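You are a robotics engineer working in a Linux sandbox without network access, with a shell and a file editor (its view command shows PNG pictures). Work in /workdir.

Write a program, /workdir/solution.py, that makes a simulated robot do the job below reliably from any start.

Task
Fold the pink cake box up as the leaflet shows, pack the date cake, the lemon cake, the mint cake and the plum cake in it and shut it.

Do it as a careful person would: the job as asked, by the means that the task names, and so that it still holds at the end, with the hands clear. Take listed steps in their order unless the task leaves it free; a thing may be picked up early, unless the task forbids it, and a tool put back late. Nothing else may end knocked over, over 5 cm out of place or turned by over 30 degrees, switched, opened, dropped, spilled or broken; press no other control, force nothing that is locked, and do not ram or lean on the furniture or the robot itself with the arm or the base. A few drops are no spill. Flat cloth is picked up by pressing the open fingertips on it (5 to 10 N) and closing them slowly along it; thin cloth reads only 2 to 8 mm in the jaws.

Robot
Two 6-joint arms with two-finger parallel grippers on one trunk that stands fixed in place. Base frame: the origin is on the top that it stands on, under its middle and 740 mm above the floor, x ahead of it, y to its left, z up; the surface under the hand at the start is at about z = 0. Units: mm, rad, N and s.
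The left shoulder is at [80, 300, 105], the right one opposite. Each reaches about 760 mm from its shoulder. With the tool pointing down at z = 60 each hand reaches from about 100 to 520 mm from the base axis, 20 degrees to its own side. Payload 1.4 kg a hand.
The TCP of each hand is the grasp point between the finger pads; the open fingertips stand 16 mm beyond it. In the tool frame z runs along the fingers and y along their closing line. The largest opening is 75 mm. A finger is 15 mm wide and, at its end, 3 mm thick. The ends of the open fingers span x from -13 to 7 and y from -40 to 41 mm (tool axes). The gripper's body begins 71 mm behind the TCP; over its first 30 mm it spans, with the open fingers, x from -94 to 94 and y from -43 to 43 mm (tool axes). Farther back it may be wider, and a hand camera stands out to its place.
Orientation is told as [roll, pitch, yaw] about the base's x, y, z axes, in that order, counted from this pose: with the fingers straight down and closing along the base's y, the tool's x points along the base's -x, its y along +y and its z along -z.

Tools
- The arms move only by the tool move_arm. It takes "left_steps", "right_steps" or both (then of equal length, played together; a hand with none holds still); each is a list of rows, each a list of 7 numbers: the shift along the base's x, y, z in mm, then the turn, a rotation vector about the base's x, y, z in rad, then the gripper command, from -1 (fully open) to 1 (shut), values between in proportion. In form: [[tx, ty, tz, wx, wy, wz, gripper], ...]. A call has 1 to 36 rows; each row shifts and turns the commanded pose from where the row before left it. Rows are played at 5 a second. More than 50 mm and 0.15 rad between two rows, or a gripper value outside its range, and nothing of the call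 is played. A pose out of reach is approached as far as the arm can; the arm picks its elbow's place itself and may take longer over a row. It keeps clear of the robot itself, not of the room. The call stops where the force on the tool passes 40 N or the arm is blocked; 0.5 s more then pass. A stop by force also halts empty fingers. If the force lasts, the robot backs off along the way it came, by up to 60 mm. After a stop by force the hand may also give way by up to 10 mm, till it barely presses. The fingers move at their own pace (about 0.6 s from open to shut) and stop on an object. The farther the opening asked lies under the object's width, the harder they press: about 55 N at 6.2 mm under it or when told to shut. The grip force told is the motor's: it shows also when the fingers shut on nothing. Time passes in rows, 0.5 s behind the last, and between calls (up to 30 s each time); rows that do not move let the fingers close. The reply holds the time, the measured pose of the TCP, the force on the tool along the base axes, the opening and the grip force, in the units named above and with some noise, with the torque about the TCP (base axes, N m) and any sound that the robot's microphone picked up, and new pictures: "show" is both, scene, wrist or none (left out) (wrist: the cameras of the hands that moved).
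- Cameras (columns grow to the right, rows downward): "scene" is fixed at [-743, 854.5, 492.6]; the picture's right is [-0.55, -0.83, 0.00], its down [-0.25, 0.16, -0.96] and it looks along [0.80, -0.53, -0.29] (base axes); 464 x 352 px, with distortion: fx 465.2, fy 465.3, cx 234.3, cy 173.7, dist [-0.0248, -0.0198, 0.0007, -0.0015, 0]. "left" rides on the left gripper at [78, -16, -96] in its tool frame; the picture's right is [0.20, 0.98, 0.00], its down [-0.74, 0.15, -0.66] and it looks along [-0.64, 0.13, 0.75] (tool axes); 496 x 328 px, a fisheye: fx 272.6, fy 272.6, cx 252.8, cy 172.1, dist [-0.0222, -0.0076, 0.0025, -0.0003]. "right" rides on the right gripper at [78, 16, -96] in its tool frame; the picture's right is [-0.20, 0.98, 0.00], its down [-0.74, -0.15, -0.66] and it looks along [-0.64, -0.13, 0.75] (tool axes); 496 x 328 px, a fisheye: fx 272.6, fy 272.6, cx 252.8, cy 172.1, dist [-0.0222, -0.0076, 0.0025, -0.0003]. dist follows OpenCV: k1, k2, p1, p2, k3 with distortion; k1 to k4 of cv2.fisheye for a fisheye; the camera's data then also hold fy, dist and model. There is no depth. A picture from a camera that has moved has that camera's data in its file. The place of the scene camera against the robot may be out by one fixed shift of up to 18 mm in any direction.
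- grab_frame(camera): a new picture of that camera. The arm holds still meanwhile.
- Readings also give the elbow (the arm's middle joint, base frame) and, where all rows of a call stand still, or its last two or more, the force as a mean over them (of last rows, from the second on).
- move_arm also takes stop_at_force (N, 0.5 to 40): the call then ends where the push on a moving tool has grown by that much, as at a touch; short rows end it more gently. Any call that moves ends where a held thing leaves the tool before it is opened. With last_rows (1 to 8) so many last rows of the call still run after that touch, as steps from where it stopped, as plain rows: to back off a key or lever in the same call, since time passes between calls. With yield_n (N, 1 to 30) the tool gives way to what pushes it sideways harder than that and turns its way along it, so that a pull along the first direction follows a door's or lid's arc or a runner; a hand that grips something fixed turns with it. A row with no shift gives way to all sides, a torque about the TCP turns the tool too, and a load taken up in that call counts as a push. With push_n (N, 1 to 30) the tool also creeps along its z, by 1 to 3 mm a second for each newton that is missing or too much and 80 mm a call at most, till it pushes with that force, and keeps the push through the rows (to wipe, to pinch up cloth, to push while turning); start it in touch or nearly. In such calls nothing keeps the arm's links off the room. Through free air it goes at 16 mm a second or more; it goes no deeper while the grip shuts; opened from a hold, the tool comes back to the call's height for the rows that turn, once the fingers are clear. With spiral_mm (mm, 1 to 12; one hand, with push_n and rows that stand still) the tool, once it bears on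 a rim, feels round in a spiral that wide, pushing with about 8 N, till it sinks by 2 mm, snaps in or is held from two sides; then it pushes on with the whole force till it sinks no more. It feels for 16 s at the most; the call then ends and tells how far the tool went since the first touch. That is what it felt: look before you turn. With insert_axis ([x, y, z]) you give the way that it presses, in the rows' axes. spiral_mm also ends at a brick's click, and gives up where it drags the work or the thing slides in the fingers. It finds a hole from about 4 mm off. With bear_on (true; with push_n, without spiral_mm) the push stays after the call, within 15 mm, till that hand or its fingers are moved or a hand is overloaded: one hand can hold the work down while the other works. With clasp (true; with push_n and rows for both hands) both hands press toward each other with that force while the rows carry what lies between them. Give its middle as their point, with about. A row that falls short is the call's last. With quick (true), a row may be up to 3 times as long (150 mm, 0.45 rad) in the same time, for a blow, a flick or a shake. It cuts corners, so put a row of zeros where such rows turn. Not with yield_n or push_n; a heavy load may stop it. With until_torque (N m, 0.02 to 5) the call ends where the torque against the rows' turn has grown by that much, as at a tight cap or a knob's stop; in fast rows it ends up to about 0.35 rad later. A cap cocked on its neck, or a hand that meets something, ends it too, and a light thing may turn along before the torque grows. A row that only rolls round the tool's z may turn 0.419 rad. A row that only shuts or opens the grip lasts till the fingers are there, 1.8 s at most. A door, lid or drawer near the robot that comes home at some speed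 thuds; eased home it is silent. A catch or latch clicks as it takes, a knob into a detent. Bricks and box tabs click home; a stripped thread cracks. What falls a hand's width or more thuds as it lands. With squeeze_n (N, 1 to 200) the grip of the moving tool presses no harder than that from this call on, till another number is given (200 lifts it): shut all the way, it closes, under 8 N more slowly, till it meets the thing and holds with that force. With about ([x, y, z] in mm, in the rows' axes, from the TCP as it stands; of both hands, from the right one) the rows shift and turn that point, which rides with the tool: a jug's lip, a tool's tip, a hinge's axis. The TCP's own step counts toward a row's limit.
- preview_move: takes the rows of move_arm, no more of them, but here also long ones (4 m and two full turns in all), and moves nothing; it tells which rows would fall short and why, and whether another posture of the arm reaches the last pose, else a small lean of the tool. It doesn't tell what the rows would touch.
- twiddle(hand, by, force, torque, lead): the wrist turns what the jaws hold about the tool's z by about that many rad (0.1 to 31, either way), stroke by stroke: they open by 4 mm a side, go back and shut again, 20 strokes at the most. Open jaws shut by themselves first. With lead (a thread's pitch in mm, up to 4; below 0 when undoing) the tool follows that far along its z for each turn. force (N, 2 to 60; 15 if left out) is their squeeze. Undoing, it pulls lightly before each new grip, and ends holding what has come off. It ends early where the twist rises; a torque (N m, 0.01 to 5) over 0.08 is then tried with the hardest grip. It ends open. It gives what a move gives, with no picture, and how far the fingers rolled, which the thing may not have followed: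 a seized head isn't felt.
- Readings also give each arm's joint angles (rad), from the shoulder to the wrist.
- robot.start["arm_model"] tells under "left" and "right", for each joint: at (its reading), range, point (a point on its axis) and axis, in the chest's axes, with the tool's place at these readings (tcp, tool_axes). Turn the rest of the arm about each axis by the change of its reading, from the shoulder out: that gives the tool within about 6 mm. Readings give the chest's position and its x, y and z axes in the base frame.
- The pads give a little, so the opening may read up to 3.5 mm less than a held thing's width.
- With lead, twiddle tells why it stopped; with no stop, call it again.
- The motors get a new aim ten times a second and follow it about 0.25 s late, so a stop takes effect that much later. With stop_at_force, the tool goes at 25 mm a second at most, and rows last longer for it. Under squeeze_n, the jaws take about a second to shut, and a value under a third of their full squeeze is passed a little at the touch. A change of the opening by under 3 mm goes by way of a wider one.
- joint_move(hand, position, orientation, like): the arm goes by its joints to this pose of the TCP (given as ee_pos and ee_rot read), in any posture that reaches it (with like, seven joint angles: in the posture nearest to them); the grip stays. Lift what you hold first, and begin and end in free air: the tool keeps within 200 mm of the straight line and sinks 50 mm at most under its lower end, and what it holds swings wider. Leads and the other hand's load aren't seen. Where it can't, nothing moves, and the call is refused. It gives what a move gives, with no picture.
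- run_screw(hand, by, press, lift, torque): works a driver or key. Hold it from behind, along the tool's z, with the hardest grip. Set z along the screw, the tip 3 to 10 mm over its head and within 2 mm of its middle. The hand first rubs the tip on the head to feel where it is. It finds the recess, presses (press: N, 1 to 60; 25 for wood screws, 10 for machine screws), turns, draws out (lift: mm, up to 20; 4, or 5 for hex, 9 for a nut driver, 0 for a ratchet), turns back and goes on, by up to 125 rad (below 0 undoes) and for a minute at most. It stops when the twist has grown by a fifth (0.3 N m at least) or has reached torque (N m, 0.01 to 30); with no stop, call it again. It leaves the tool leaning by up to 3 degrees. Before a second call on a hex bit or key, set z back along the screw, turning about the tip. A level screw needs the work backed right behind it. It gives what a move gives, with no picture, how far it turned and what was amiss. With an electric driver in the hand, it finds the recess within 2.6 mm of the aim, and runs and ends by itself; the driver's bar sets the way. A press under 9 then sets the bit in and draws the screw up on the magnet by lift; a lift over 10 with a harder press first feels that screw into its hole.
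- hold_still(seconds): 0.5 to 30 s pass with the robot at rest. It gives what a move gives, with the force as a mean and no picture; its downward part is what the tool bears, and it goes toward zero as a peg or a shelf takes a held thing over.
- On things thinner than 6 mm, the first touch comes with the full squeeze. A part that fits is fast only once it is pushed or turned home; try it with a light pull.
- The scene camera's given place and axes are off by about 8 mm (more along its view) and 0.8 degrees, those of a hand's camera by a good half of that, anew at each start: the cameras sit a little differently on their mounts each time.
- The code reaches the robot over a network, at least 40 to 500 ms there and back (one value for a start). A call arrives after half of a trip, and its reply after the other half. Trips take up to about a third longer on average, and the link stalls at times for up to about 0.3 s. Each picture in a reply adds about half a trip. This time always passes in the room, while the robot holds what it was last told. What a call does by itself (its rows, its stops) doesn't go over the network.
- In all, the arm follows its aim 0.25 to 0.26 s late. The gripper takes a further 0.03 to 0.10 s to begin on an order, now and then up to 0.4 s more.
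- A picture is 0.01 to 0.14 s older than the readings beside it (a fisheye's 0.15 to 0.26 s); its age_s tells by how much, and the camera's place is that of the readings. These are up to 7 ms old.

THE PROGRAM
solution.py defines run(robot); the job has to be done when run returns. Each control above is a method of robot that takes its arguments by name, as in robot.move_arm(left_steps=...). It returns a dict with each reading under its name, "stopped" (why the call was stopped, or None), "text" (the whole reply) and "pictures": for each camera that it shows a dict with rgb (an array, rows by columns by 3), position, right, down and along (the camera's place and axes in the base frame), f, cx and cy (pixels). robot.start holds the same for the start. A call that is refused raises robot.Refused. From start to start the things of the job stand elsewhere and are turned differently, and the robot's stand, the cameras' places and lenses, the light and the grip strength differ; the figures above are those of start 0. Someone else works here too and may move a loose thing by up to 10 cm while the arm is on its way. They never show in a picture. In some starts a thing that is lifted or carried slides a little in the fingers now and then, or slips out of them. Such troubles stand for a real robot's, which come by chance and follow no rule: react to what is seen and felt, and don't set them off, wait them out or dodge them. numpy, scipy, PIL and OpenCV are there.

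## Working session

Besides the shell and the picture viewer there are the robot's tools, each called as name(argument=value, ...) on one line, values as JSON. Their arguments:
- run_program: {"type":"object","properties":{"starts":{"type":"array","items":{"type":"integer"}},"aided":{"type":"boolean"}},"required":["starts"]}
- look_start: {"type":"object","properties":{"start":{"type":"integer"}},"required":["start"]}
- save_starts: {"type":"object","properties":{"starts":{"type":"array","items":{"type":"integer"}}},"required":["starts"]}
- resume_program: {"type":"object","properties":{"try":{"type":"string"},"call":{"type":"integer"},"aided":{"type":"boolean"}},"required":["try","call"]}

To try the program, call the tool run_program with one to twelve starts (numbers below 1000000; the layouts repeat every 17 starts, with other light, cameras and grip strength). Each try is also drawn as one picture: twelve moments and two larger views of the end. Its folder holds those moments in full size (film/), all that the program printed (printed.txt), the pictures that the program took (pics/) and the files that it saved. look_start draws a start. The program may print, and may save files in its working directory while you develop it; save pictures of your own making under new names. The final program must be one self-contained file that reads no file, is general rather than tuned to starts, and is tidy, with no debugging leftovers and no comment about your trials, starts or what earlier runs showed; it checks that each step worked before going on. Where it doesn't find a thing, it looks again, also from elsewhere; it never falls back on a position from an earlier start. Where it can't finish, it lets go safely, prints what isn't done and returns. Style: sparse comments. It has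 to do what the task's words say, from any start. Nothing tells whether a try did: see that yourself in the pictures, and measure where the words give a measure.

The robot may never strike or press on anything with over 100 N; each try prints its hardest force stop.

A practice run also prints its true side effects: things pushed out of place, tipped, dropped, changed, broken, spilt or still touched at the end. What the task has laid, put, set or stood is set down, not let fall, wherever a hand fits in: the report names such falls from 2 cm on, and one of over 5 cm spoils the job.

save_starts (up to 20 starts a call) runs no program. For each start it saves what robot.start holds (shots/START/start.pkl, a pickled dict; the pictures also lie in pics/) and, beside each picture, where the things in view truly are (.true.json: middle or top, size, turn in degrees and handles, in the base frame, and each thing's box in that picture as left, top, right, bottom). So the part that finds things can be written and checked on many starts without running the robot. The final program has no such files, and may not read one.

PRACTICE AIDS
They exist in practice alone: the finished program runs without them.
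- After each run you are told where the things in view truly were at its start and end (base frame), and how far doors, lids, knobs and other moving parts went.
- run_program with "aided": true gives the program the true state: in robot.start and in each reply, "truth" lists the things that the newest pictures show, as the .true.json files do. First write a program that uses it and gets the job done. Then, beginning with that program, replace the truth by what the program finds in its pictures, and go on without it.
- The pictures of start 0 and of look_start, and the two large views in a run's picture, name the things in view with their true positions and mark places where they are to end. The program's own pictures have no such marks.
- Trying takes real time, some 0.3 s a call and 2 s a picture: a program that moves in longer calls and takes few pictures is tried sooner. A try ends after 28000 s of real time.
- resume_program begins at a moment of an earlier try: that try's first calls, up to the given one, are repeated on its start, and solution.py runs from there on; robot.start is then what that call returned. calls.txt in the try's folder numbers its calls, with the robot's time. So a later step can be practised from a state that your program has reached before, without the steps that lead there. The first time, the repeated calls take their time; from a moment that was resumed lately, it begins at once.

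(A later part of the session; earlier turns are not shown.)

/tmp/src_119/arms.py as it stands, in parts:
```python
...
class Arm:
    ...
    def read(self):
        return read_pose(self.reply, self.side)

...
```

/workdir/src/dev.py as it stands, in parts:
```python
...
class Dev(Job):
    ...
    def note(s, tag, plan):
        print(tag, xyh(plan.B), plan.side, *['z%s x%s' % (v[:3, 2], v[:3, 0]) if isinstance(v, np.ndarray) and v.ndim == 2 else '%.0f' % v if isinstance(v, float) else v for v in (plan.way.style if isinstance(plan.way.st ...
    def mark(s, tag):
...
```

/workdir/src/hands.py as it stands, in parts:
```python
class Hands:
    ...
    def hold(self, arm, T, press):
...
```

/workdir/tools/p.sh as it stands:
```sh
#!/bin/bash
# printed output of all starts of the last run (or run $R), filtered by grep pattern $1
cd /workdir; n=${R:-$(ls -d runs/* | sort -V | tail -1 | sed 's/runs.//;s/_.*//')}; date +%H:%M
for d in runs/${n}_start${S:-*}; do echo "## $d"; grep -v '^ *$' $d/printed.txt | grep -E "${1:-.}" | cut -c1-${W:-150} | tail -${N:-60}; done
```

```bash
cd /workdir && python3 - <<'E'
import re
p='src/dev.py'; s=open(p).read()
s=s.replace("'' if plan.hold is None else 'hold %s'","'' if plan.hold is None else plan.hold.style if isinstance(plan.hold, Way) else 'hold %s'")
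open(p,'w').write(s)
E
R=120 S=16 N=600 tools/p.sh 'EXP|hook|down|end' | head -60; echo; R=120 S=4 N=600 W=170 tools/p.sh | sed -n '/DONE fold_ear bear-/,$p' | head -70
```

```text
09:07
## runs/120_start16
EXP start (727,123,-142) [705, 647, 721, 773]
  hook 1 r732 tilt 55 edge 47 [-85.  -64.5   0. ]
EXP the left arm was stopped in row 9 (left hand): the arm was blocked (hand on something outside); the commanded pose is now the measured one
EXP (1, {}) (726,123,-142) [704, 646, 721, 773]
  hook -1 r757 tilt 65 edge 62 [68. 85.  0.]
   #38 down tip [737.7   7.1  14.6] err [2.2 3.3 9.6] F [ 2. -0. -4.] o 0.0 g 36.1
   #39 end tip [699.7  42.7  16.1] err [ 5.   2.  11.1] F [-3.  2. -2.] o 0.0 g 35.2
EXP (-1, {}) (723,126,-144) [702, 642, 712, 769]
   #43 down tip [603.7 166.7   8.5] err [-7.3 -2.8  6.5] F [-2.  1. -1.] o 0.0 g 35.6
   #44 end tip [616.  148.7  10.9] err [-5.1 -4.5  8.9] F [ 6. -4. -0.] o 0.0 g 36.0
EXP back (725,125,-143) [703, 643, 714, 770]
   #47 down tip [608.3 167.8  10.7] err [-4.   1.2  8.7] F [-1.  1. -1.] o 0.0 g 35.5
   #48 end tip [618.5 147.9  11.3] err [-2.5 -5.3  9.3] F [ 1. -1. -1.] o 0.0 g 35.4
EXP back (726,124,-143) [703, 646, 716, 771]
  hook 1 r733 tilt 55 edge 48 [-85.  -64.9   0. ]
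   #52 down tip [770.6 229.2   8.5] err [ 1.4 -1.5  3.5] F [ 2. -0. -3.] o 0.0 g 36.0
   #53 end tip [720.4 209.7  12.1] err [ 4.7 -8.5  7.1] F [-2. -1. -2.] o 0.0 g 35.8
EXP (1, {'press': 1.5}) (717,120,-139) [690, 639, 712, 763]
  hook -1 r755 tilt 63 edge 65 [68.5 85.   0. ]
   #57 down tip [737.4   4.2  12.2] err [5.7 3.6 7.2] F [-1.  0. -3.] o 0.0 g 35.6
   #58 end tip [698.6  38.9  14. ] err [7.5 1.3 9. ] F [-4.  2. -2.] o 0.0 g 35.8
EXP (-1, {'press': 1.5}) (709,128,-143) [684, 628, 696, 754]
   #62 down tip [590.5 167.2   5.4] err [-5.8 -2.3  3.4] F [ 2. -1. -5.] o 0.0 g 35.7
   #63 end tip [621.5 151.6   4.5] err [ 0.4 -1.6  2.5] F [ 5. -2.  0.] o 0.0 g 35.8
EXP back (718,117,-139) [692, 640, 711, 764]
   #67 down tip [589.8 103.    5.1] err [-9.4  3.2  3.1] F [ 4. -2. -3.] o 0.0 g 36.1
   #68 end tip [611.4 117.7   5.8] err [-5.6 -1.5  3.8] F [ 2.  2. -1.] o 0.0 g 35.7
EXP back (724,122,-141) [698, 644, 713, 769]
  hook 1 r716 tilt 51 edge 46 [-85.  -72.5   0. ]
   #72 down tip [755.4 229.9  12.8] err [ 2.5 -6.2  7.8] F [ 4. -1. -4.] o 0.0 g 35.7
   #73 end tip [701.7 212.2  12.6] err [  2.5 -11.6   7.6] F [-4. -1. -3.] o 0.0 g 35.8
EXP (1, {'overlap': 9, 'past': 8, 'press': 2}) (722,121,-140) [695, 642, 712, 767]
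  hook -1 r748 tilt 61 edge 64 [75. 85.  0.]
   #77 down tip [727.6   0.9  13.6] err [3.2 1.1 8.6] F [ 3. -2. -4.] o 0.0 g 35.8
   #78 end tip [689.9  38.7  14.4] err [6.2 2.  9.4] F [-2.  2. -3.] o 0.0 g 35.8
EXP (-1, {'overlap': 9, 'past': 8, 'press': 2}) (717,125,-143) [693, 637, 704, 762]
   #82 down tip [601.1 163.4   5.4] err [-3.2 -3.1  3.4] F [ 1. -1. -5.] o 0.0 g 36.0
   #83 end tip [618.5 150.5   4.7] err [-2.5 -2.6  2.7] F [ 6. -2.  0.] o 0.0 g 36.1
EXP back (722,120,-141) [696, 642, 711, 766]
   #87 down tip [599.2 115.2   5.4] err [-3.4  8.3  3.4] F [ 4. -1. -3.] o 0.0 g 36.1
   #88 end tip [620.1 122.2   6. ] err [3.2 2.9 4. ] F [ 1.  3. -6.] o 0.0 g 36.2
EXP back (727,125,-143) [702, 646, 713, 771]

DONE fold_ear bear- #173 t471 cpu53 {'fear-': 84, 'side+': 73, 'side-': 80, 'bear+': 95, 'bear-': 95}
  plan pry 1s (246,98,18) left z[ 0.   0.1 -1. ] x[-1.  0.  0.] 10 19 hold [-18.  -0.]
   #178 see l 0.79 h0.3 (244,98,17) d(1,1,-0.0)
   #183 see l 0.81 h0.5 (244,98,17) d(2,2,0.4) front 14(+0~1) top 37(-1~2)
  plan roll_front 1s (246,100,17) left 0 -15 15 hold [-165.  -16.]
   #189 see l 0.79 h0.5 (244,98,17) d(1,-0,0.3)
   #191 ins (244,98,17) front 88 top 74 inner 11 fear+ 119 fear- 103 miss [-14.   4.   7.] F [  2.   1. -10.] o38
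   #194 ins (245,98,17) front 91 top 86 inner 10 fear+ 122 fear- 102 miss [-3.  0. 16.] F [ -2.  -2. -20.] o34
   #196 ins (245,98,17) front 90 top 86 inner 8 fear+ 121 fear- 93 miss [-4.  2. -2.] F [ 3. -1. -3.] o52
   #198 ins (245,98,17) front 91 top 87 inner 9 fear+ 118 fear- 93 miss [-3.  1. 15.] F [ -0.  -1. -20.] o40
   #200 ins (245,98,17) front 90 top 87 inner 9 fear+ 117 fear- 92 miss [-9.  2. -4.] F [ 2. -1. -3.] o52
   #202 ins (245,98,17) front 91 top 88 inner 8 fear+ 115 fear- 92 miss [-3.  1. 15.] F [ -1.  -0. -19.] o36
   #204 ins (245,98,17) front 91 top 88 inner 8 fear+ 115 fear- 92 miss [-7.  2. -4.] F [ 2. -1. -3.] o52
  TROUBLE #204 the jaws sit on the front wall ['fold_front', 'roll_front']
   #209 see l 0.66 h0.7 (245,98,17) d(0,1,0.3) front 51(+3~3) top 51(-9~13)
  plan roll_front 1s (245,99,17) left 0 -15 16 hold [-165.  -16.]
   #213 see l 0.88 h0.6 (245,98,17) d(3,1,-0.4) inner 1(-9~12)
   #215 ins (245,98,17) front 82 top 84 inner 9 fear+ 115 fear- 95 miss [-12.   4.   5.] F [ 3. -2. -9.] o38
   #218 ins (245,98,17) front 91 top 87 inner 9 fear+ 116 fear- 97 miss [-6.  1. 16.] F [ -2.  -0. -19.] o34
   #220 ins (245,98,17) front 89 top 88 inner 8 fear+ 113 fear- 95 miss [-7.  3. -3.] F [ 2. -1. -2.] o52
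   #222 ins (245,98,17) front 91 top 88 inner 10 fear+ 111 fear- 94 miss [-6.  1. 15.] F [ -2.  -0. -17.] o39
   #224 ins (245,98,17) front 86 top 90 inner 8 fear+ 104 fear- 89 miss [-9.  3. -2.] F [ 3. -2. -2.] o52
   #226 ins (245,98,17) front 91 top 90 inner 10 fear+ 106 fear- 93 miss [-6.  2. 14.] F [ -1.  -1. -18.] o37
   #228 ins (245,98,17) front 87 top 91 inner 7 fear+ 101 fear- 89 miss [-7.  3. -3.] F [ 2. -1. -4.] o52
  TROUBLE #228 the jaws sit on the front wall ['fold_front', 'roll_front']
   #233 see l 0.73 h0.7 (245,98,17) d(1,1,0.1) front 52(-1~3)
  plan roll_front 0s (245,99,17) left 0 -15 16 hold [-165.  -16.]
   #237 see l 0.81 h0.6 (245,98,17) d(0,1,-0.2)
   #239 ins (245,98,17) front 86 top 80 inner 7 fear+ 117 fear- 103 miss [-6.  3.  5.] F [ 3. -1. -8.] o38
   #242 ins (245,98,17) front 91 top 87 inner 8 fear+ 121 fear- 103 miss [-2.  1. 16.] F [ -2.  -2. -20.] o34
   #244 ins (245,98,17) front 91 top 87 inner 8 fear+ 120 fear- 92 miss [-3.  2. -3.] F [ 3. -2. -4.] o52
   #246 ins (245,98,17) front 91 top 88 inner 8 fear+ 118 fear- 91 miss [-3.  1. 15.] F [ -2.  -1. -21.] o39
   #248 ins (245,98,17) front 90 top 88 inner 8 fear+ 117 fear- 91 miss [-9.  3. -4.] F [ 3. -1. -4.] o52
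   #250 ins (245,98,17) front 91 top 89 inner 7 fear+ 115 fear- 90 miss [-1.  1. 15.] F [ -2.  -2. -21.] o36
   #252 ins (245,98,17) front 90 top 89 inner 7 fear+ 115 fear- 90 miss [-5.  2. -3.] F [ 2. -0. -3.] o52
  TROUBLE #252 the jaws sit on the front wall ['fold_front', 'roll_front']
   #257 see l 0.67 h2.1 (245,98,17) d(-4,1,0.4) front 52(-7~8) inner 1(+8~12)
   #259 see l 0.75 h0.4 (245,98,17) d(1,1,-0.0) front 52(-1~1)
  plan roll_front 1s (246,99,17) left 0 -15 17 hold [-165.  -16.]
   #263 see l 0.83 h0.5 (245,98,17) d(1,1,-0.2)
   #265 ins (245,98,17) front 83 top 85 inner 7 fear+ 115 fear- 98 miss [-4.  2.  4.] F [  2.  -0. -10.] o38
   #268 ins (245,98,17) front 91 top 87 inner 9 fear+ 117 fear- 100 miss [-4. -1. 16.] F [ -2.  -1. -20.] o34
   #270 ins (245,98,17) front 91 top 88 inner 8 fear+ 116 fear- 93 miss [-5.  1. -4.] F [ 2. -2. -4.] o52
   #272 ins (245,98,17) front 91 top 88 inner 8 fear+ 114 fear- 92 miss [-3.  0. 15.] F [ -2.  -1. -20.] o40
   #274 ins (245,98,17) front 88 top 89 inner 8 fear+ 111 fear- 90 miss [-8.  1. -3.] F [ 4. -1. -2.] o52
   #276 ins (245,98,17) front 91 top 89 inner 10 fear+ 109 fear- 93 miss [-3.  0. 14.] F [ -2.   0. -20.] o36
   #278 ins (245,98,17) front 90 top 89 inner 9 fear+ 109 fear- 92 miss [-7.  1. -5.] F [ 2. -1. -3.] o52
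  TROUBLE #278 the jaws sit on the front wall ['fold_front', 'roll_front']
   #283 see l 0.72 h0.5 (245,98,17) d(3,1,0.1) front 52(+4~2) fear- 84(+11~1)
  plan roll_front 1s (247,100,17) left 0 -15 15 hold [-165.  -16.]
   #287 see l 0.83 h0.6 (245,98,17) d(6,3,-0.4)
   #289 ins (245,98,17) front 77 top 88 inner 8 fear+ 112 fear- 92 miss [-9.  4.  4.] F [ 4. -2. -8.] o38
   #292 ins (245,99,17) front 91 top 87 inner 9 fear+ 117 fear- 98 miss [-7.  2. 16.] F [ -1.   0. -19.] o35
   #294 ins (245,99,17) front 89 top 88 inner 8 fear+ 115 fear- 92 miss [-7.  3. -3.] F [ 2. -1. -3.] o52
   #296 ins (245,99,17) front 91 top 88 inner 9 fear+ 112 fear- 94 miss [-7.  2. 14.] F [ -3.  -1. -18.] o39
   #298 ins (245,99,17) front 85 top 90 inner 9 fear+ 104 fear- 89 miss [-8.  3. -2.] F [ 3. -1. -3.] o52
   #300 ins (245,99,17) front 86 top 93 inner 10 fear+ 104 fear- 93 miss [-4.  2. 14.] F [ -2.  -1. -18.] o36
   #302 ins (245,99,17) front 84 top 94 inner 8 fear+ 103 fear- 91 miss [-8.  3. -4.] F [ 2. -3. -1.] o52
  TROUBLE #302 the jaws sit on the front wall ['fold_front', 'roll_front']
   #307 see l 0.72 h0.5 (245,99,17) d(3,1,-0.0) front 52(+5~1) fear- 84(+11~1)
  plan roll_front 0s (248,100,17) left 0 -15 15 hold [-165.  -16.]
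   #311 see l 0.84 h0.6 (245,99,17) d(6,2,-0.4)
   #313 ins (245,99,17) front 76 top 94 inner 8 fear+ 111 fear- 89 miss [-8.  5.  1.] F [ 5. -1. -7.] o37
   #316 ins (245,99,17) front 91 top 87 inner 9 fear+ 116 fear- 99 miss [-9.  2. 15.] F [ -2.  -1. -19.] o34
   #318 ins (245,99,17) front 87 top 88 inner 8 fear+ 111 fear- 92 miss [-7.  4. -3.] F [ 2. -2. -3.] o52
   #320 ins (245,99,17) front 91 top 89 inner 10 fear+ 111 fear- 94 miss [-7.  3. 14.] F [ -1.  -1. -18.] o39
   #322 ins (245,99,17) front 85 top 90 inner 9 fear+ 104 fear- 89 miss [-10.   4.  -3.] F [ 3. -2. -3.] o52
   #324 ins (245,99,17) front 91 top 90 inner 10 fear+ 107 fear- 94 miss [-8.  3. 13.] F [ -1.  -0. -18.] o36
   #326 ins (245,99,17) front 86 top 92 inner 8 fear+ 100 fear- 89 miss [-8.  4. -3.] F [ 3. -2. -2.] o52
  TROUBLE #326 the jaws sit on the front wall ['fold_front', 'roll_front']
```

```bash
cd /workdir && R=120 S=15 N=600 W=170 tools/p.sh | sed -n '/DONE fold_ear bear-/,$p' | head -50
```

```text
DONE fold_ear bear- #148 t458 cpu75 {'side+': 79, 'fear-': 85, 'side-': 80, 'bear+': 95, 'bear-': 96}
  plan pry 0s (251,88,18) left z[ 0.3  0.1 -1. ] x[-1.   0.  -0.3] 10 19 hold [1. 0.]
   #153 see l 0.78 h0.3 (251,85,17) d(1,3,0.3)
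   #158 see l 0.80 h0.5 (251,85,17) d(2,2,0.7) front 20(-1~1) top 20(+0~2)
   #162 see l 0.83 h0.3 (252,86,17) d(2,0,0.7)
  slide (254,87,18) -> (236,98,21)
   #164 see l 0.73 h2.1 (234,101,21) d(2,0,0.6)
   #166 see l 0.77 h0.2 (234,101,21) d(2,1,0.8)
  plan roll_front 6s (235,103,22) left 0 -15 22 hold [-165.  -16.]
   #171 see l 0.80 h0.5 (235,101,21) d(-1,1,1.0)
   #173 ins (235,101,21) front 84 top 48 inner 53 fear+ 92 fear- 92 miss [-6. -0.  5.] F [ 2. -0. -9.] o37
   #176 ins (235,101,21) front 88 top 40 inner 92 fear+ 90 fear- 90 miss [-4.  0.  2.] F [ -1.   0. -12.] o34
   #177 stopped in row 6 (left hand): the held thing left the tool
   #180 ins (230,102,21) front 89 top 42 inner 110 fear+ 90 fear- 90 miss [-7.  4. -1.] F [ 2.  2. -9.] o29
   #181 stopped in row 5 (right hand): the force on the tool passed its limit at 40 N (the readings are from after the stop)
  TROUBLE #181 the left arm was stopped in row 5 (right hand): the force on the tool passed its limit at  ['fold_front', 'roll_front', 'insist', 'insist', 'follow', 'play
   #185 stopped in row 1 (left hand): the held thing left the tool
   #186 see l 0.29 h6.2 (297,141,20) d(-73,-16,2.0) front 90(-40~25) top 40(+15~20) inner 117(-97~20) lid 10(-9~0) side+ 87(-7~2)
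   #188 see l 0.80 h1.3 (248,138,-2) d(0,1,0.4) front 51(-1~5) top 27(+40~12) inner 67(-44~13)
   #190 see l 0.70 h0.3 (248,138,-2) d(1,2,0.4) front 51(-4~1) top 27(+48~10) inner 67(-46~12)
   #193 see l 0.74 h0.2 (248,138,-2) d(0,-5,0.3) top 27(+48~10) inner 67(-47~12)
  slide (248,133,-2) -> (252,145,5)
   #195 see l 0.75 h0.2 (252,144,4) d(0,-3,1.0) top 27(+48~10) inner 67(-41~13)
  plan roll_front 5s (253,141,5) left 0 -30 20 hold [-190.  -47.]
   #200 see l 0.81 h0.6 (252,144,4) d(0,-2,0.9) top 27(+36~7) inner 67(-36~9)
   #202 ins (252,144,4) front 83 top 29 inner 94 fear+ 90 fear- 89 miss [-8.  3. -6.] F [ 6.  0. -4.] o35
   #205 ins (251,144,4) front 89 top 20 inner 118 fear+ 90 fear- 90 miss [ -9.  11. -17.] F [ 3.  0. -1.] o38
   #206 stopped in row 7 (left hand): the held thing left the tool
   #209 ins (253,144,4) front 89 top 39 inner 111 fear+ 90 fear- 90 miss [-3. 10.  1.] F [  2.  -3. -13.] o30
   #211 ins (253,144,4) front 91 top 56 inner 123 fear+ 90 fear- 90 miss [ 3. 12. -6.] F [ 2. -1.  2.] o8
   #213 ins (253,144,4) front 90 top 60 inner 120 fear+ 90 fear- 90 miss [5. 9. 2.] F [ -1.  -3. -20.] o9
   #215 ins (252,143,4) front 81 top 35 inner 85 fear+ 88 fear- 88 miss [-12.   6.  -5.] F [ 0. -1.  1.] o30
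   #217 ins (253,143,4) front 50 top 32 inner 70 fear+ 90 fear- 85 miss [ 1. -2. -1.] F [-0. -0.  1.] o6
   #218 see l 0.68 h2.6 (253,143,4) d(2,-0,0.3) front 50(-9~4) top 32(+49~7) inner 70(-37~10)
   #220 see l 0.81 h1.4 (253,143,4) d(3,-0,0.2) front 50(-1~1) top 32(+40~5) inner 70(-41~6)
   #222 see l 0.60 h1.4 (253,143,4) d(3,-0,0.2) front 50(-1~1) top 32(+40~5) inner 70(-41~6)
   #224 see l 0.82 h1.0 (253,143,4) d(0,-1,0.8) front 50(-5~1) top 32(+31~4) inner 70(-26~4)
 again fold_front front #224 t692 cpu97 
  plan roll_front 0s (253,142,5) left 0 -30 21 hold [-190.  -47.]
   #228 see l 0.54 h1.5 (254,143,4) d(-1,-1,0.8) top 32(+31~4) inner 70(-26~4)
   #230 see l 0.59 h2.6 (254,143,4) d(-1,-1,0.8) top 32(+31~4) inner 70(-26~4)
   #232 see l 0.81 h0.2 (254,143,4) d(0,-0,0.9) top 32(+25~4) inner 70(-22~4)
   #235 ins (254,143,4) front 49 top 14 inner 98 fear+ 90 fear- 84 miss [  1.   4. -15.] F [ 5. -1. -0.] o46
   #238 ins (254,144,4) front 66 top 8 inner 100 fear+ 98 fear- 95 miss [2. 3. 2.] F [ -2.   0. -13.] o46
   #240 ins (254,144,4) front 62 top 14 inner 107 fear+ 108 fear- 104 miss [ 4.  2. 22.] F [ -1.  -6. -23.] o46
  TROUBLE #240 the jaws sit on the front wall ['fold_front', 'roll_front']
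   #245 see l 0.73 h0.9 (254,144,4) d(0,-1,0.6) front 51(-3~4) top 15(+44~11) inner 70(-45~11)
  plan roll_front 0s (255,143,5) left 0 -30 10 hold [-190.  -47.]
   #249 see l 0.83 h0.6 (254,144,4) d(0,-2,0.3) top 15(+38~7) inner 70(-37~8)
   #251 ins (254,144,4) front 84 top 15 inner 94 fear+ 88 fear- 88 miss [-11.   4.   1.] F [ 7.  1. -5.] o38
```

```bash
cd /workdir && for s in 0 1 2 7 8 9 11 12 14; do R=120 S=$s N=600 W=125 tools/p.sh | sed -n '/DONE fold_ear bear-/,/DONE fold_front/p' | grep -E 'DONE fold_ear| ins |top .*~|stopped|click' | sed -e 's/ ins ([^)]*)//' -e 's/DONE fold_ear bear-.*{/{/' -e 's/see .* d([^)]*)//' | head -8; echo; done
```

```text
{'side+': 84, 'side-': 80, 'bear+': 95, 'bear-': 88}
   #262  front 17(+0~1) top 32(-1~2)
   #269 front 80 top 93 inner 13 fear+ 89 fear- 94 miss [-6. -0. -1.] F [ 6. -2. -6.] o37
   #272 front 91 top 98 inner 36 fear+ 93 fear- 93 miss [-4. -1. -7.] F [-0.  1. -6.] o34
   #274 front 90 top 97 inner 57 fear+ 91 fear- 91 miss [-5. -3. -2.] F [-0.  2. -6.] o32
   #276 front 90 top 74 inner 107 fear+ 90 fear- 90 miss [ 1. -1. -2.] F [ 1. -1.  3.] o9
   #278 front 90 top 78 inner 102 fear+ 90 fear- 90 miss [ 2. -2.  0.] F [  1.  -1. -19.] o9
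   #280 front 90 top 80 inner 100 fear+ 90 fear- 90 miss [-1. -1. -3.] F [ 0. -0.  2.] o30

{'side+': 82, 'fear-': 84, 'bear+': 96, 'side-': 80, 'bear-': 96}
   #191  front 14(-0~1) top 37(+0~2)
   #208 front 82 top 92 inner 13 fear+ 89 fear- 99 miss [-9. -1. -1.] F [ 6. -1. -7.] o37
   #211 front 88 top 90 inner 52 fear+ 90 fear- 90 miss [ -6.   3. -12.] F [ 0.  1. -4.] o34
   #213 front 89 top 96 inner 57 fear+ 90 fear- 90 miss [-6.  7. -0.] F [  0.  -0. -12.] o30
   #215 front 90 top 71 inner 109 fear+ 90 fear- 90 miss [-0.  8. -3.] F [ 2. -2.  2.] o8
   #217 front 90 top 75 inner 105 fear+ 90 fear- 90 miss [1. 5. 1.] F [ -0.  -2. -17.] o9
   #219 front 90 top 77 inner 102 fear+ 90 fear- 90 miss [ 0.  0. -3.] F [ 1. -1.  1.] o30

{'side+': 77, 'fear-': 85, 'side-': 80, 'bear+': 96, 'bear-': 96}
   #183  front 3(+0~1) top 36(-3~2)
   #190 front 34 top 37 inner 2 fear+ 90 fear- 86 miss [ 1.  3. -1.] F [-1.  1.  0.] o40
   #191  front 34(-3~2) top 37(+3~2)
   #194 front 86 top 79 inner 11 fear+ 108 fear- 101 miss [-3. -1.  4.] F [  4.  -1. -11.] o38
   #197 front 91 top 89 inner 11 fear+ 108 fear- 101 miss [-0. -2. 14.] F [ -2.  -1. -20.] o34
   #199 front 90 top 90 inner 9 fear+ 108 fear- 96 miss [-3. -1. -5.] F [ 2. -1. -3.] o52
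   #201 front 91 top 89 inner 13 fear+ 106 fear- 94 miss [ 0. -1. 13.] F [ -2.  -2. -20.] o39

{'side+': 77, 'bear+': 95, 'side-': 80, 'bear-': 96}
   #223  front 3(+1~1) top 40(-4~2)
   #239 front 32 top 40 inner 2 fear+ 88 fear- 87 miss [ 1. -0.  1.] F [ 1. -1.  2.] o40
   #240  front 32(-2~1) top 40(+2~2)
   #243 front 79 top 94 inner 10 fear+ 99 fear- 93 miss [-1. -1.  0.] F [ 1. -1. -8.] o37
   #246 front 91 top 98 inner 44 fear+ 93 fear- 92 miss [ -5.   6. -14.] F [-1.  2. -4.] o34
   #248 front 90 top 98 inner 57 fear+ 90 fear- 90 miss [-4.  6.  1.] F [ -1.  -2. -14.] o30
   #250 front 90 top 73 inner 107 fear+ 90 fear- 90 miss [  1.   9. -11.] F [ 1. -0.  6.] o8

{'fear-': 81, 'side+': 81, 'side-': 78, 'bear-': 95, 'bear+': 95}
   #212  front 1(+0~1) top 37(-4~2)
   #231 front 34 top 39 inner 2 fear+ 89 fear- 81 miss [ 2. -0. -5.] F [ 0. -0.  2.] o40
   #232  front 34(-1~1) top 39(+2~2)
   #235 front 78 top 93 inner 12 fear+ 89 fear- 96 miss [-1. -0. -0.] F [ 5. -1. -6.] o38
   #238 front 91 top 98 inner 42 fear+ 93 fear- 92 miss [ -3.   6. -12.] F [-1.  2. -5.] o34
   #240 front 90 top 97 inner 57 fear+ 91 fear- 90 miss [-4.  7.  1.] F [  0.  -3. -13.] o30
   #242 front 90 top 74 inner 106 fear+ 90 fear- 90 miss [  2.   9. -12.] F [ 1. -1.  5.] o8

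{'side+': 80, 'bear+': 95, 'fear-': 86, 'side-': 80, 'bear-': 96}
   #235  front 0(+1~2) top 36(-6~2)
   #257 front 31 top 39 inner 2 fear+ 88 fear- 86 miss [-0.  1.  0.] F [1. 0. 1.] o41
   #258  front 31(-1~1) top 39(+1~2)
   #261 front 76 top 94 inner 12 fear+ 90 fear- 90 miss [-0. -2.  2.] F [ 4.  1. -8.] o37
   #264 front 91 top 98 inner 42 fear+ 93 fear- 92 miss [ -3.   4. -11.] F [-1.  2. -4.] o34
   #266 front 90 top 98 inner 56 fear+ 91 fear- 90 miss [-3.  5.  2.] F [  1.  -2. -12.] o30
   #268 front 90 top 70 inner 110 fear+ 90 fear- 90 miss [  2.   7. -10.] F [ 1. -1.  6.] o9

{'fear-': 82, 'side+': 78, 'side-': 79, 'bear+': 95, 'bear-': 96}
   #170  front 12(-0~1) top 36(-2~2)
   #185 front 69 top 95 inner 13 fear+ 94 fear- 90 miss [0. 1. 1.] F [  1.   0. -10.] o37
   #188 front 91 top 87 inner 14 fear+ 108 fear- 103 miss [-3. -1. 14.] F [ -2.  -0. -17.] o34
   #190 front 87 top 88 inner 13 fear+ 103 fear- 98 miss [-2.  1. -4.] F [ 2. -2. -2.] o52
   #192 front 91 top 98 inner 36 fear+ 93 fear- 91 miss [ -4.   6. -12.] F [-0.  1. -4.] o39
   #193 stopped in row 7 (left hand): the held thing left the tool
   #196 front 88 top 89 inner 69 fear+ 90 fear- 90 miss [-2.  6. -1.] F [-0.  1. -4.] o30

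{'side+': 79, 'bear+': 95, 'side-': 80, 'fear-': 85, 'bear-': 96}
   #184  front 21(-0~1) top 30(-0~2)
   #191 front 83 top 77 inner 24 fear+ 96 fear- 89 miss [-2.  1.  3.] F [ 3. -1. -9.] o38
   #194 front 90 top 98 inner 45 fear+ 92 fear- 91 miss [ -2.  10. -10.] F [ 2.  2. -5.] o35
   #196 front 90 top 97 inner 57 fear+ 90 fear- 90 miss [-4. 13.  0.] F [  1.  -2. -14.] o30
   #198 front 90 top 75 inner 105 fear+ 90 fear- 90 miss [ 3. 14. -2.] F [2. 1. 2.] o8
   #200 front 90 top 78 inner 103 fear+ 90 fear- 90 miss [ 2. 12.  2.] F [ -1.  -0. -19.] o9
   #202 front 90 top 79 inner 100 fear+ 90 fear- 90 miss [ 1. -1. -1.] F [-1.  1.  2.] o30

{'side+': 80, 'side-': 80, 'bear+': 96, 'bear-': 95}
   #147  front 15(-1~1) top 35(+1~2)
   #154 front 79 top 93 inner 13 fear+ 96 fear- 94 miss [-5.  1. -0.] F [ 3. -1. -8.] o38
   #157 front 91 top 99 inner 41 fear+ 93 fear- 93 miss [ -6.   6. -13.] F [-0.  2. -5.] o34
   #159 front 89 top 94 inner 61 fear+ 90 fear- 90 miss [-5.  8. -1.] F [ -0.   0. -10.] o30
   #161 front 90 top 72 inner 108 fear+ 90 fear- 90 miss [-1.  8. -2.] F [ 2. -3.  2.] o8
   #162 heard: click, click
   #163 front 90 top 80 inner 100 fear+ 90 fear- 90 miss [0. 5. 1.] F [ -0.   1. -20.] o9
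```

```bash
cd /workdir && cat src/box.py; cat src/arms.py
```

```text
CARD = 3.0


def both_ways(half):
    return half + [(x, -y) for x, y in half[::-1]]


def blank_panels():
    """name: (parent, point on its crease, direction away from the parent, outline), all in the flat blank."""
    panels = {
        'base': (None, (0, 0), (1, 0), both_ways([(-86.5, 81.5), (86.5, 81.5)])),
        'front': ('base', (86.5, 0), (1, 0), both_ways([(86.5, 82.8), (134, 82.8)])),
        'top': ('front', (134, 0), (1, 0), both_ways([(134, 79.5), (141.5, 79.5)])),
        'inner': ('top', (141.5, 0), (1, 0), both_ways([(141.5, 79.5), (185.5, 77)])),
        'back': ('base', (-86.5, 0), (-1, 0), both_ways([(-135, 81.5), (-86.5, 81.5)])),
        'lid': ('back', (-135, 0), (-1, 0), both_ways([(-297, 77.5), (-135, 77.5)])),
        'tuck': ('lid', (-297, 0), (-1, 0), both_ways([(-337, 60), (-297, 71)])),
    }
    for s, mark in (1, '+'), (-1, '-'):
        for name, parent, point, out, outline in (
                ('side', 'base', (0, 81.5), (0, 1), [(-83, 81.5), (-83, 129.5), (83, 129.5), (83, 81.5)]),
                ('fear', 'side' + mark, (83, 106), (1, 0), [(83, 83.5), (83, 128), (125, 128), (141, 118), (141, 83.5)]),
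                ('bear', 'side' + mark, (-83, 106), (-1, 0), [(-138, 83.5), (-138, 118), (-122, 128), (-83, 128), (-83, 83.5)]),
                ('wing', 'lid', (-216, 77.5), (0, 1), [(-289, 77.5), (-274, 116), (-184, 116), (-165, 107), (-150, 96), (-142, 85), (-140.5, 77.5)])):
            panels[name + mark] = (parent, (point[0], s * point[1]), (out[0], s * out[1]), [(x, s * y) for x, y in outline][::s])
    return panels


PANELS = blank_panels()


def panel_frames(angles):
    """Where each panel's points of the flat blank lie in the box's frame; angles in degrees."""
    frames = {None: np.eye(4)}
    for name, (parent, point, out, _) in PANELS.items():
        frames[name] = frames[parent] @ turn_about(vec(*point, CARD / 2), angles.get(name, 0) * DEG * vec(out[1], -out[0], 0))
    return frames


def crease(name, along=0.0):
    """Frame on the table under a crease of the flat blank, y away from the parent panel."""
    _, point, out, _ = PANELS[name]
    R = frame(Z, vec(*out, 0))
    return pose(vec(*point, 0) + along * R[:, 0], R)


def rim_points(angles, step=45):
    frames, points = panel_frames(angles), []
    for name, (*_, outline) in PANELS.items():
        corners = np.array([(x, y, CARD / 2) for x, y in outline])
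        for a, b in zip(corners, np.roll(corners, 1, 0)):
            points += list(apply(frames[name], np.linspace(a, b, int(norm(b - a) / step) + 1, endpoint=False)))
    return np.unique(np.round(np.array(points) / 4), axis=0) * 4


def raised_panels(angles):
    return [name for name, F in panel_frames(angles).items() if F[2, 2] < 0.99 or F[2, 3] > 5]


def carried(name):
    """A panel and all that hang on it."""
    return [name] + [panel for child in PANELS if PANELS[child][0] == name for panel in carried(child)]


TIP = vec(1.3, 0, 16)
WIDE = 75.0


class Trouble(Exception):
    """A step did not go as planned."""


class Slip(Trouble):
    """The jaws have lost what they held."""


class Barred(Trouble):
    """The robot has held an arm back from itself."""


class Stuck(Trouble):
    """There is no place for the box where the hands can do a task."""


class Way:
    """Waypoints of a fingertip (finger 1 or -1 along the tool's y, 0 for the middle), each with the force it is to exert."""

    def __init__(self, R=None, opening=0.0, finger=0, points=()):
        self.points, self.cost, self.style = list(points), 0.0, None
        self.last = self.points[-1] if self.points else dict(R=R, opening=opening, finger=finger, shut=False, speed=30.0)

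    def __getitem__(self, part):
        return Way(points=self.points[part])

    def offered(self, style, cost=0.0):
        self.style, self.cost = style, cost
        return self

    def keys(self):
        """The few waypoints that stand for all of them."""
        spots = np.array([np.r_[apply(tool_pose(w), -80 * Z), w['p'], 3 * w['force']] for w in self.points])
        chosen, gaps = [0], norm(spots - spots[0])
        while gaps.max() > 28:
            chosen.append(gaps.argmax())
            gaps = np.minimum(gaps, norm(spots - spots[chosen[-1]]))
        return Way(points=[self.points[i] for i in sorted(chosen)])

    def to(self, p=None, force=(0, 0, 0), **changes):
        self.last = dict(self.last, force=vec(*force), **changes)
        if p is not None:
            self.last['p'] = vec(*p)
        self.points.append(self.last)
        return self

    def placed(self, T, extra=0.0):
        R = T[:3, :3]
        return Way(points=[dict(w, p=apply(T, w['p']), R=R @ w['R'], force=R @ w['force'] + extra) for w in self.points])

    def poses(self):
        return np.array([tool_pose(w) for w in self.points])

    def openings(self):
        return np.array([w['opening'] for w in self.points])


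def joined(*ways):
    return Way(points=[w for way in ways for w in way.points])


def tool_pose(w):
    return pose(w['p'] - w['R'] @ (TIP + Y * w['finger'] * w['opening'] / 2), w['R'])


def waypoint(T, opening, finger=0):
    return Way(T[:3, :3], opening, finger).to(apply(T, TIP + Y * finger * opening / 2)).last


def row_between(A, B):
    return np.r_[B[:3, 3] - A[:3, 3], rotvec(B[:3, :3] @ A[:3, :3].T)]


class Arm:
    """One soft arm: keeps track of its commanded pose and leads it so that the fingertip goes where it should."""

    def __init__(self, robot, side, belief):
        self.robot, self.side, self.belief, self.reply = robot, side, belief, robot.start
        self.other, self.asked, self.view = None, self.opening, View(robot.start['pictures'][side])
        self.laden, self.clicks = False, 0
        self.seat = self.mount = inv(self.read) @ self.view.T
        self.forget()

    def forget(self):
        self.command, self.lead = self.read, np.zeros(6)
        self.at = waypoint(self.T, self.opening)

    @property
    def read(self):
        return read_pose(self.reply, self.side)

    def reckon(self, T):
        return inverse(self.side, T, RECKONED)[0]

    def bent(self, read):
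        """The joint angles at a pose as read, with the bending that the motors do not sense."""
        q = self.reckon(read)
        return q + sag(self.side, q) - UNREAD_GIVE * (self.reckon(self.command) - q)

    @property
    def q(self):
        return self.bent(self.read) + self.belief.offsets(self.side)

    @property
    def T(self):
        return forward(self.side, self.q)[0]

    @property
    def opening(self):
        return self.reply[self.side + '_opening']

    @property
    def force(self):
        return -vec(*self.reply[self.side + '_ft_force'])

    @property
    def miss(self):
        return self.tip(self.at['finger']) - self.at['p']

    def tip(self, finger=0):
        return apply(self.T, TIP + Y * finger * self.opening / 2)

    def follow(self, way, **options):
        fine = []
        for index, w in enumerate(way.points):
            a = dict(waypoint(tool_pose(self.at), self.at['opening'], w['finger']), force=self.at['force'])
            turn = rotvec(w['R'] @ a['R'].T)
            n = int(max(norm(w['p'] - a['p']) / w['speed'], norm(turn) / 0.13, norm(w['force'] - a['force']) / 6,
                        abs(w['opening'] - a['opening']) / 20)) + 1
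            s, drop = 0, max(a['p'][2] - w['p'][2], 1e-3)
            while s < 0.999:
                gentle = max(3.5, 0.5 * (a['p'][2] - s * drop - 10))
                s = min(s + 1 / n, s + gentle / drop, 1)
                fine.append(dict(w, index=index, R=rot(s * turn) @ a['R'], **{k: a[k] + s * (w[k] - a[k]) for k in ('p', 'opening', 'force')}))
            self.at = w
        q = inverse(self.side, np.array([tool_pose(w) for w in fine]))[0]
        J = jacobian(self.side, q, np.array([w['p'] for w in fine]))[..., :3]
        load = dot(J, np.array([w['force'] for w in fine])[:, None]) / STIFFNESS
        try:
            self.play(q, load, [0 if w['shut'] else w['opening'] for w in fine], **options)
        finally:
            self.rest = way[fine[self.reached]['index']:]

    def settle(self):
        """Adds to the force until the fingertip stands where it should; returns what was added."""
        before = self.at['force']
        for _ in range(3):
            if norm(self.miss) < 2.5:
                break
            J = jacobian(self.side, self.q, self.at['p'])[:, :3]
            more = np.linalg.solve(J.T @ (J / STIFFNESS[:, None]), -self.miss)
            self.follow(Way(points=[dict(self.at, force=self.at['force'] + more * min(1, 4 / norm(more)))]))
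        return self.at['force'] - before

    def swing(self, postures, opening, **options):
        """Straight in joint space through the postures."""
        q = [inverse(self.side, tool_pose(self.at))[0], *postures]
        self.at = waypoint(forward(self.side, q[-1])[0], opening)
        self.play(np.array(q[1:]), np.zeros((len(postures), 6)), [opening] * len(postures), **options)
        self.regain()

    def play(self, postures, loads, openings, **options):
        rows, commands, ends = [], [self.command], []
        before, aim = self.q, self.reckon(self.command)
        for q, load, opening in zip(postures, loads, openings):
            self.lead = np.clip(self.lead + (q - before) * 3, -FRICTION_LAG, FRICTION_LAG)
            goal = q - self.belief.offsets(self.side) - sag(self.side, q) + (1 + UNREAD_GIVE) * load + self.lead
            goal = np.clip(goal, Q_LO + 0.01, Q_HI - 0.01)
            goal[1:4] += max(0.42 - goal[2], 0) * vec(-0.5, 1, -0.5)
            if self.laden or abs(opening - self.asked) > 3.3 or opening in (0, WIDE):
                self.asked = 0 if self.laden else opening
            n = 1
            while True:
                chain = [commands[-1], *forward(self.side, np.linspace(aim, goal, n + 1)[1:], RECKONED)[0]]
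                steps = np.array([row_between(A, B) for A, B in zip(chain, chain[1:])])
                excess = max(norm(steps[:, :3]).max() / 46, norm(steps[:, 3:]).max() / 0.147)
                if excess <= 1:
                    break
                n = max(n + 1, int(n * excess))
            rows += [[*map(float, step), float(np.clip(1 - 2 * self.asked / WIDE, -1, 1))] for step in steps]
            commands += chain[1:]
            before, aim, self.reached = q, goal, len(ends)
            ends.append(len(rows))
        for i in range(0, len(rows), 36):
            start = self.read
            self.reply = self.robot.move_arm(**{self.side + '_steps': rows[i:i + 36]}, **options)
            refusal = re.search(r'row (\d+): (the arm would meet[^;]*); short by ([\d.]+) mm', self.reply['text'])
            self.other.reply, self.clicks = self.reply, self.clicks + self.reply['text'].count('click')
            if self.reply['stopped']:
                row = re.search(r'row (\d+)', self.reply['stopped'])
                self.reached = np.searchsorted(ends, i + int(row[1] if row else 1))
                self.forget()
                self.other.forget()
                raise (Slip if 'left the tool' in self.reply['stopped'] else Trouble)(f'the {self.side} arm was {self.reply["stopped"]}')
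            if refusal:
                k, force = i + int(refusal[1]), self.at['force']
                self.forget()
                self.command = blend(commands[k], commands[k - 1], min(float(refusal[3]) / (norm(vec(*rows[k - 1][:3])) + 0.1), 1))
                self.at = dict(self.at, force=force)
                raise Barred(f'on the {self.side}, {refusal[2]}')
            self.track(commands[i], commands[min(i + 36, len(rows))], start)

    def track(self, first, last, start):
        """The robot may have dropped a loaded command before the call; the motors' torque tells."""
        wrench = np.r_[self.force, -1000 * vec(*self.reply[self.side + '_moment'])]
        q = self.reckon(self.read)
        felt = forward(self.side, q + jacobian(self.side, q) @ wrench / STIFFNESS, RECKONED)[0][:3, 3]
        dropped = pose(last[:3, 3] - first[:3, 3] + start[:3, 3], last[:3, :3] @ first[:3, :3].T @ start[:3, :3])
        self.command = dropped if norm(felt - last[:3, 3]) > 25 + norm(felt - dropped[:3, 3]) else last

    def regain(self):
        """In free air the readings tell where the command lies."""
        self.command = forward(self.side, self.reckon(self.read) + self.lead, RECKONED)[0]
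```

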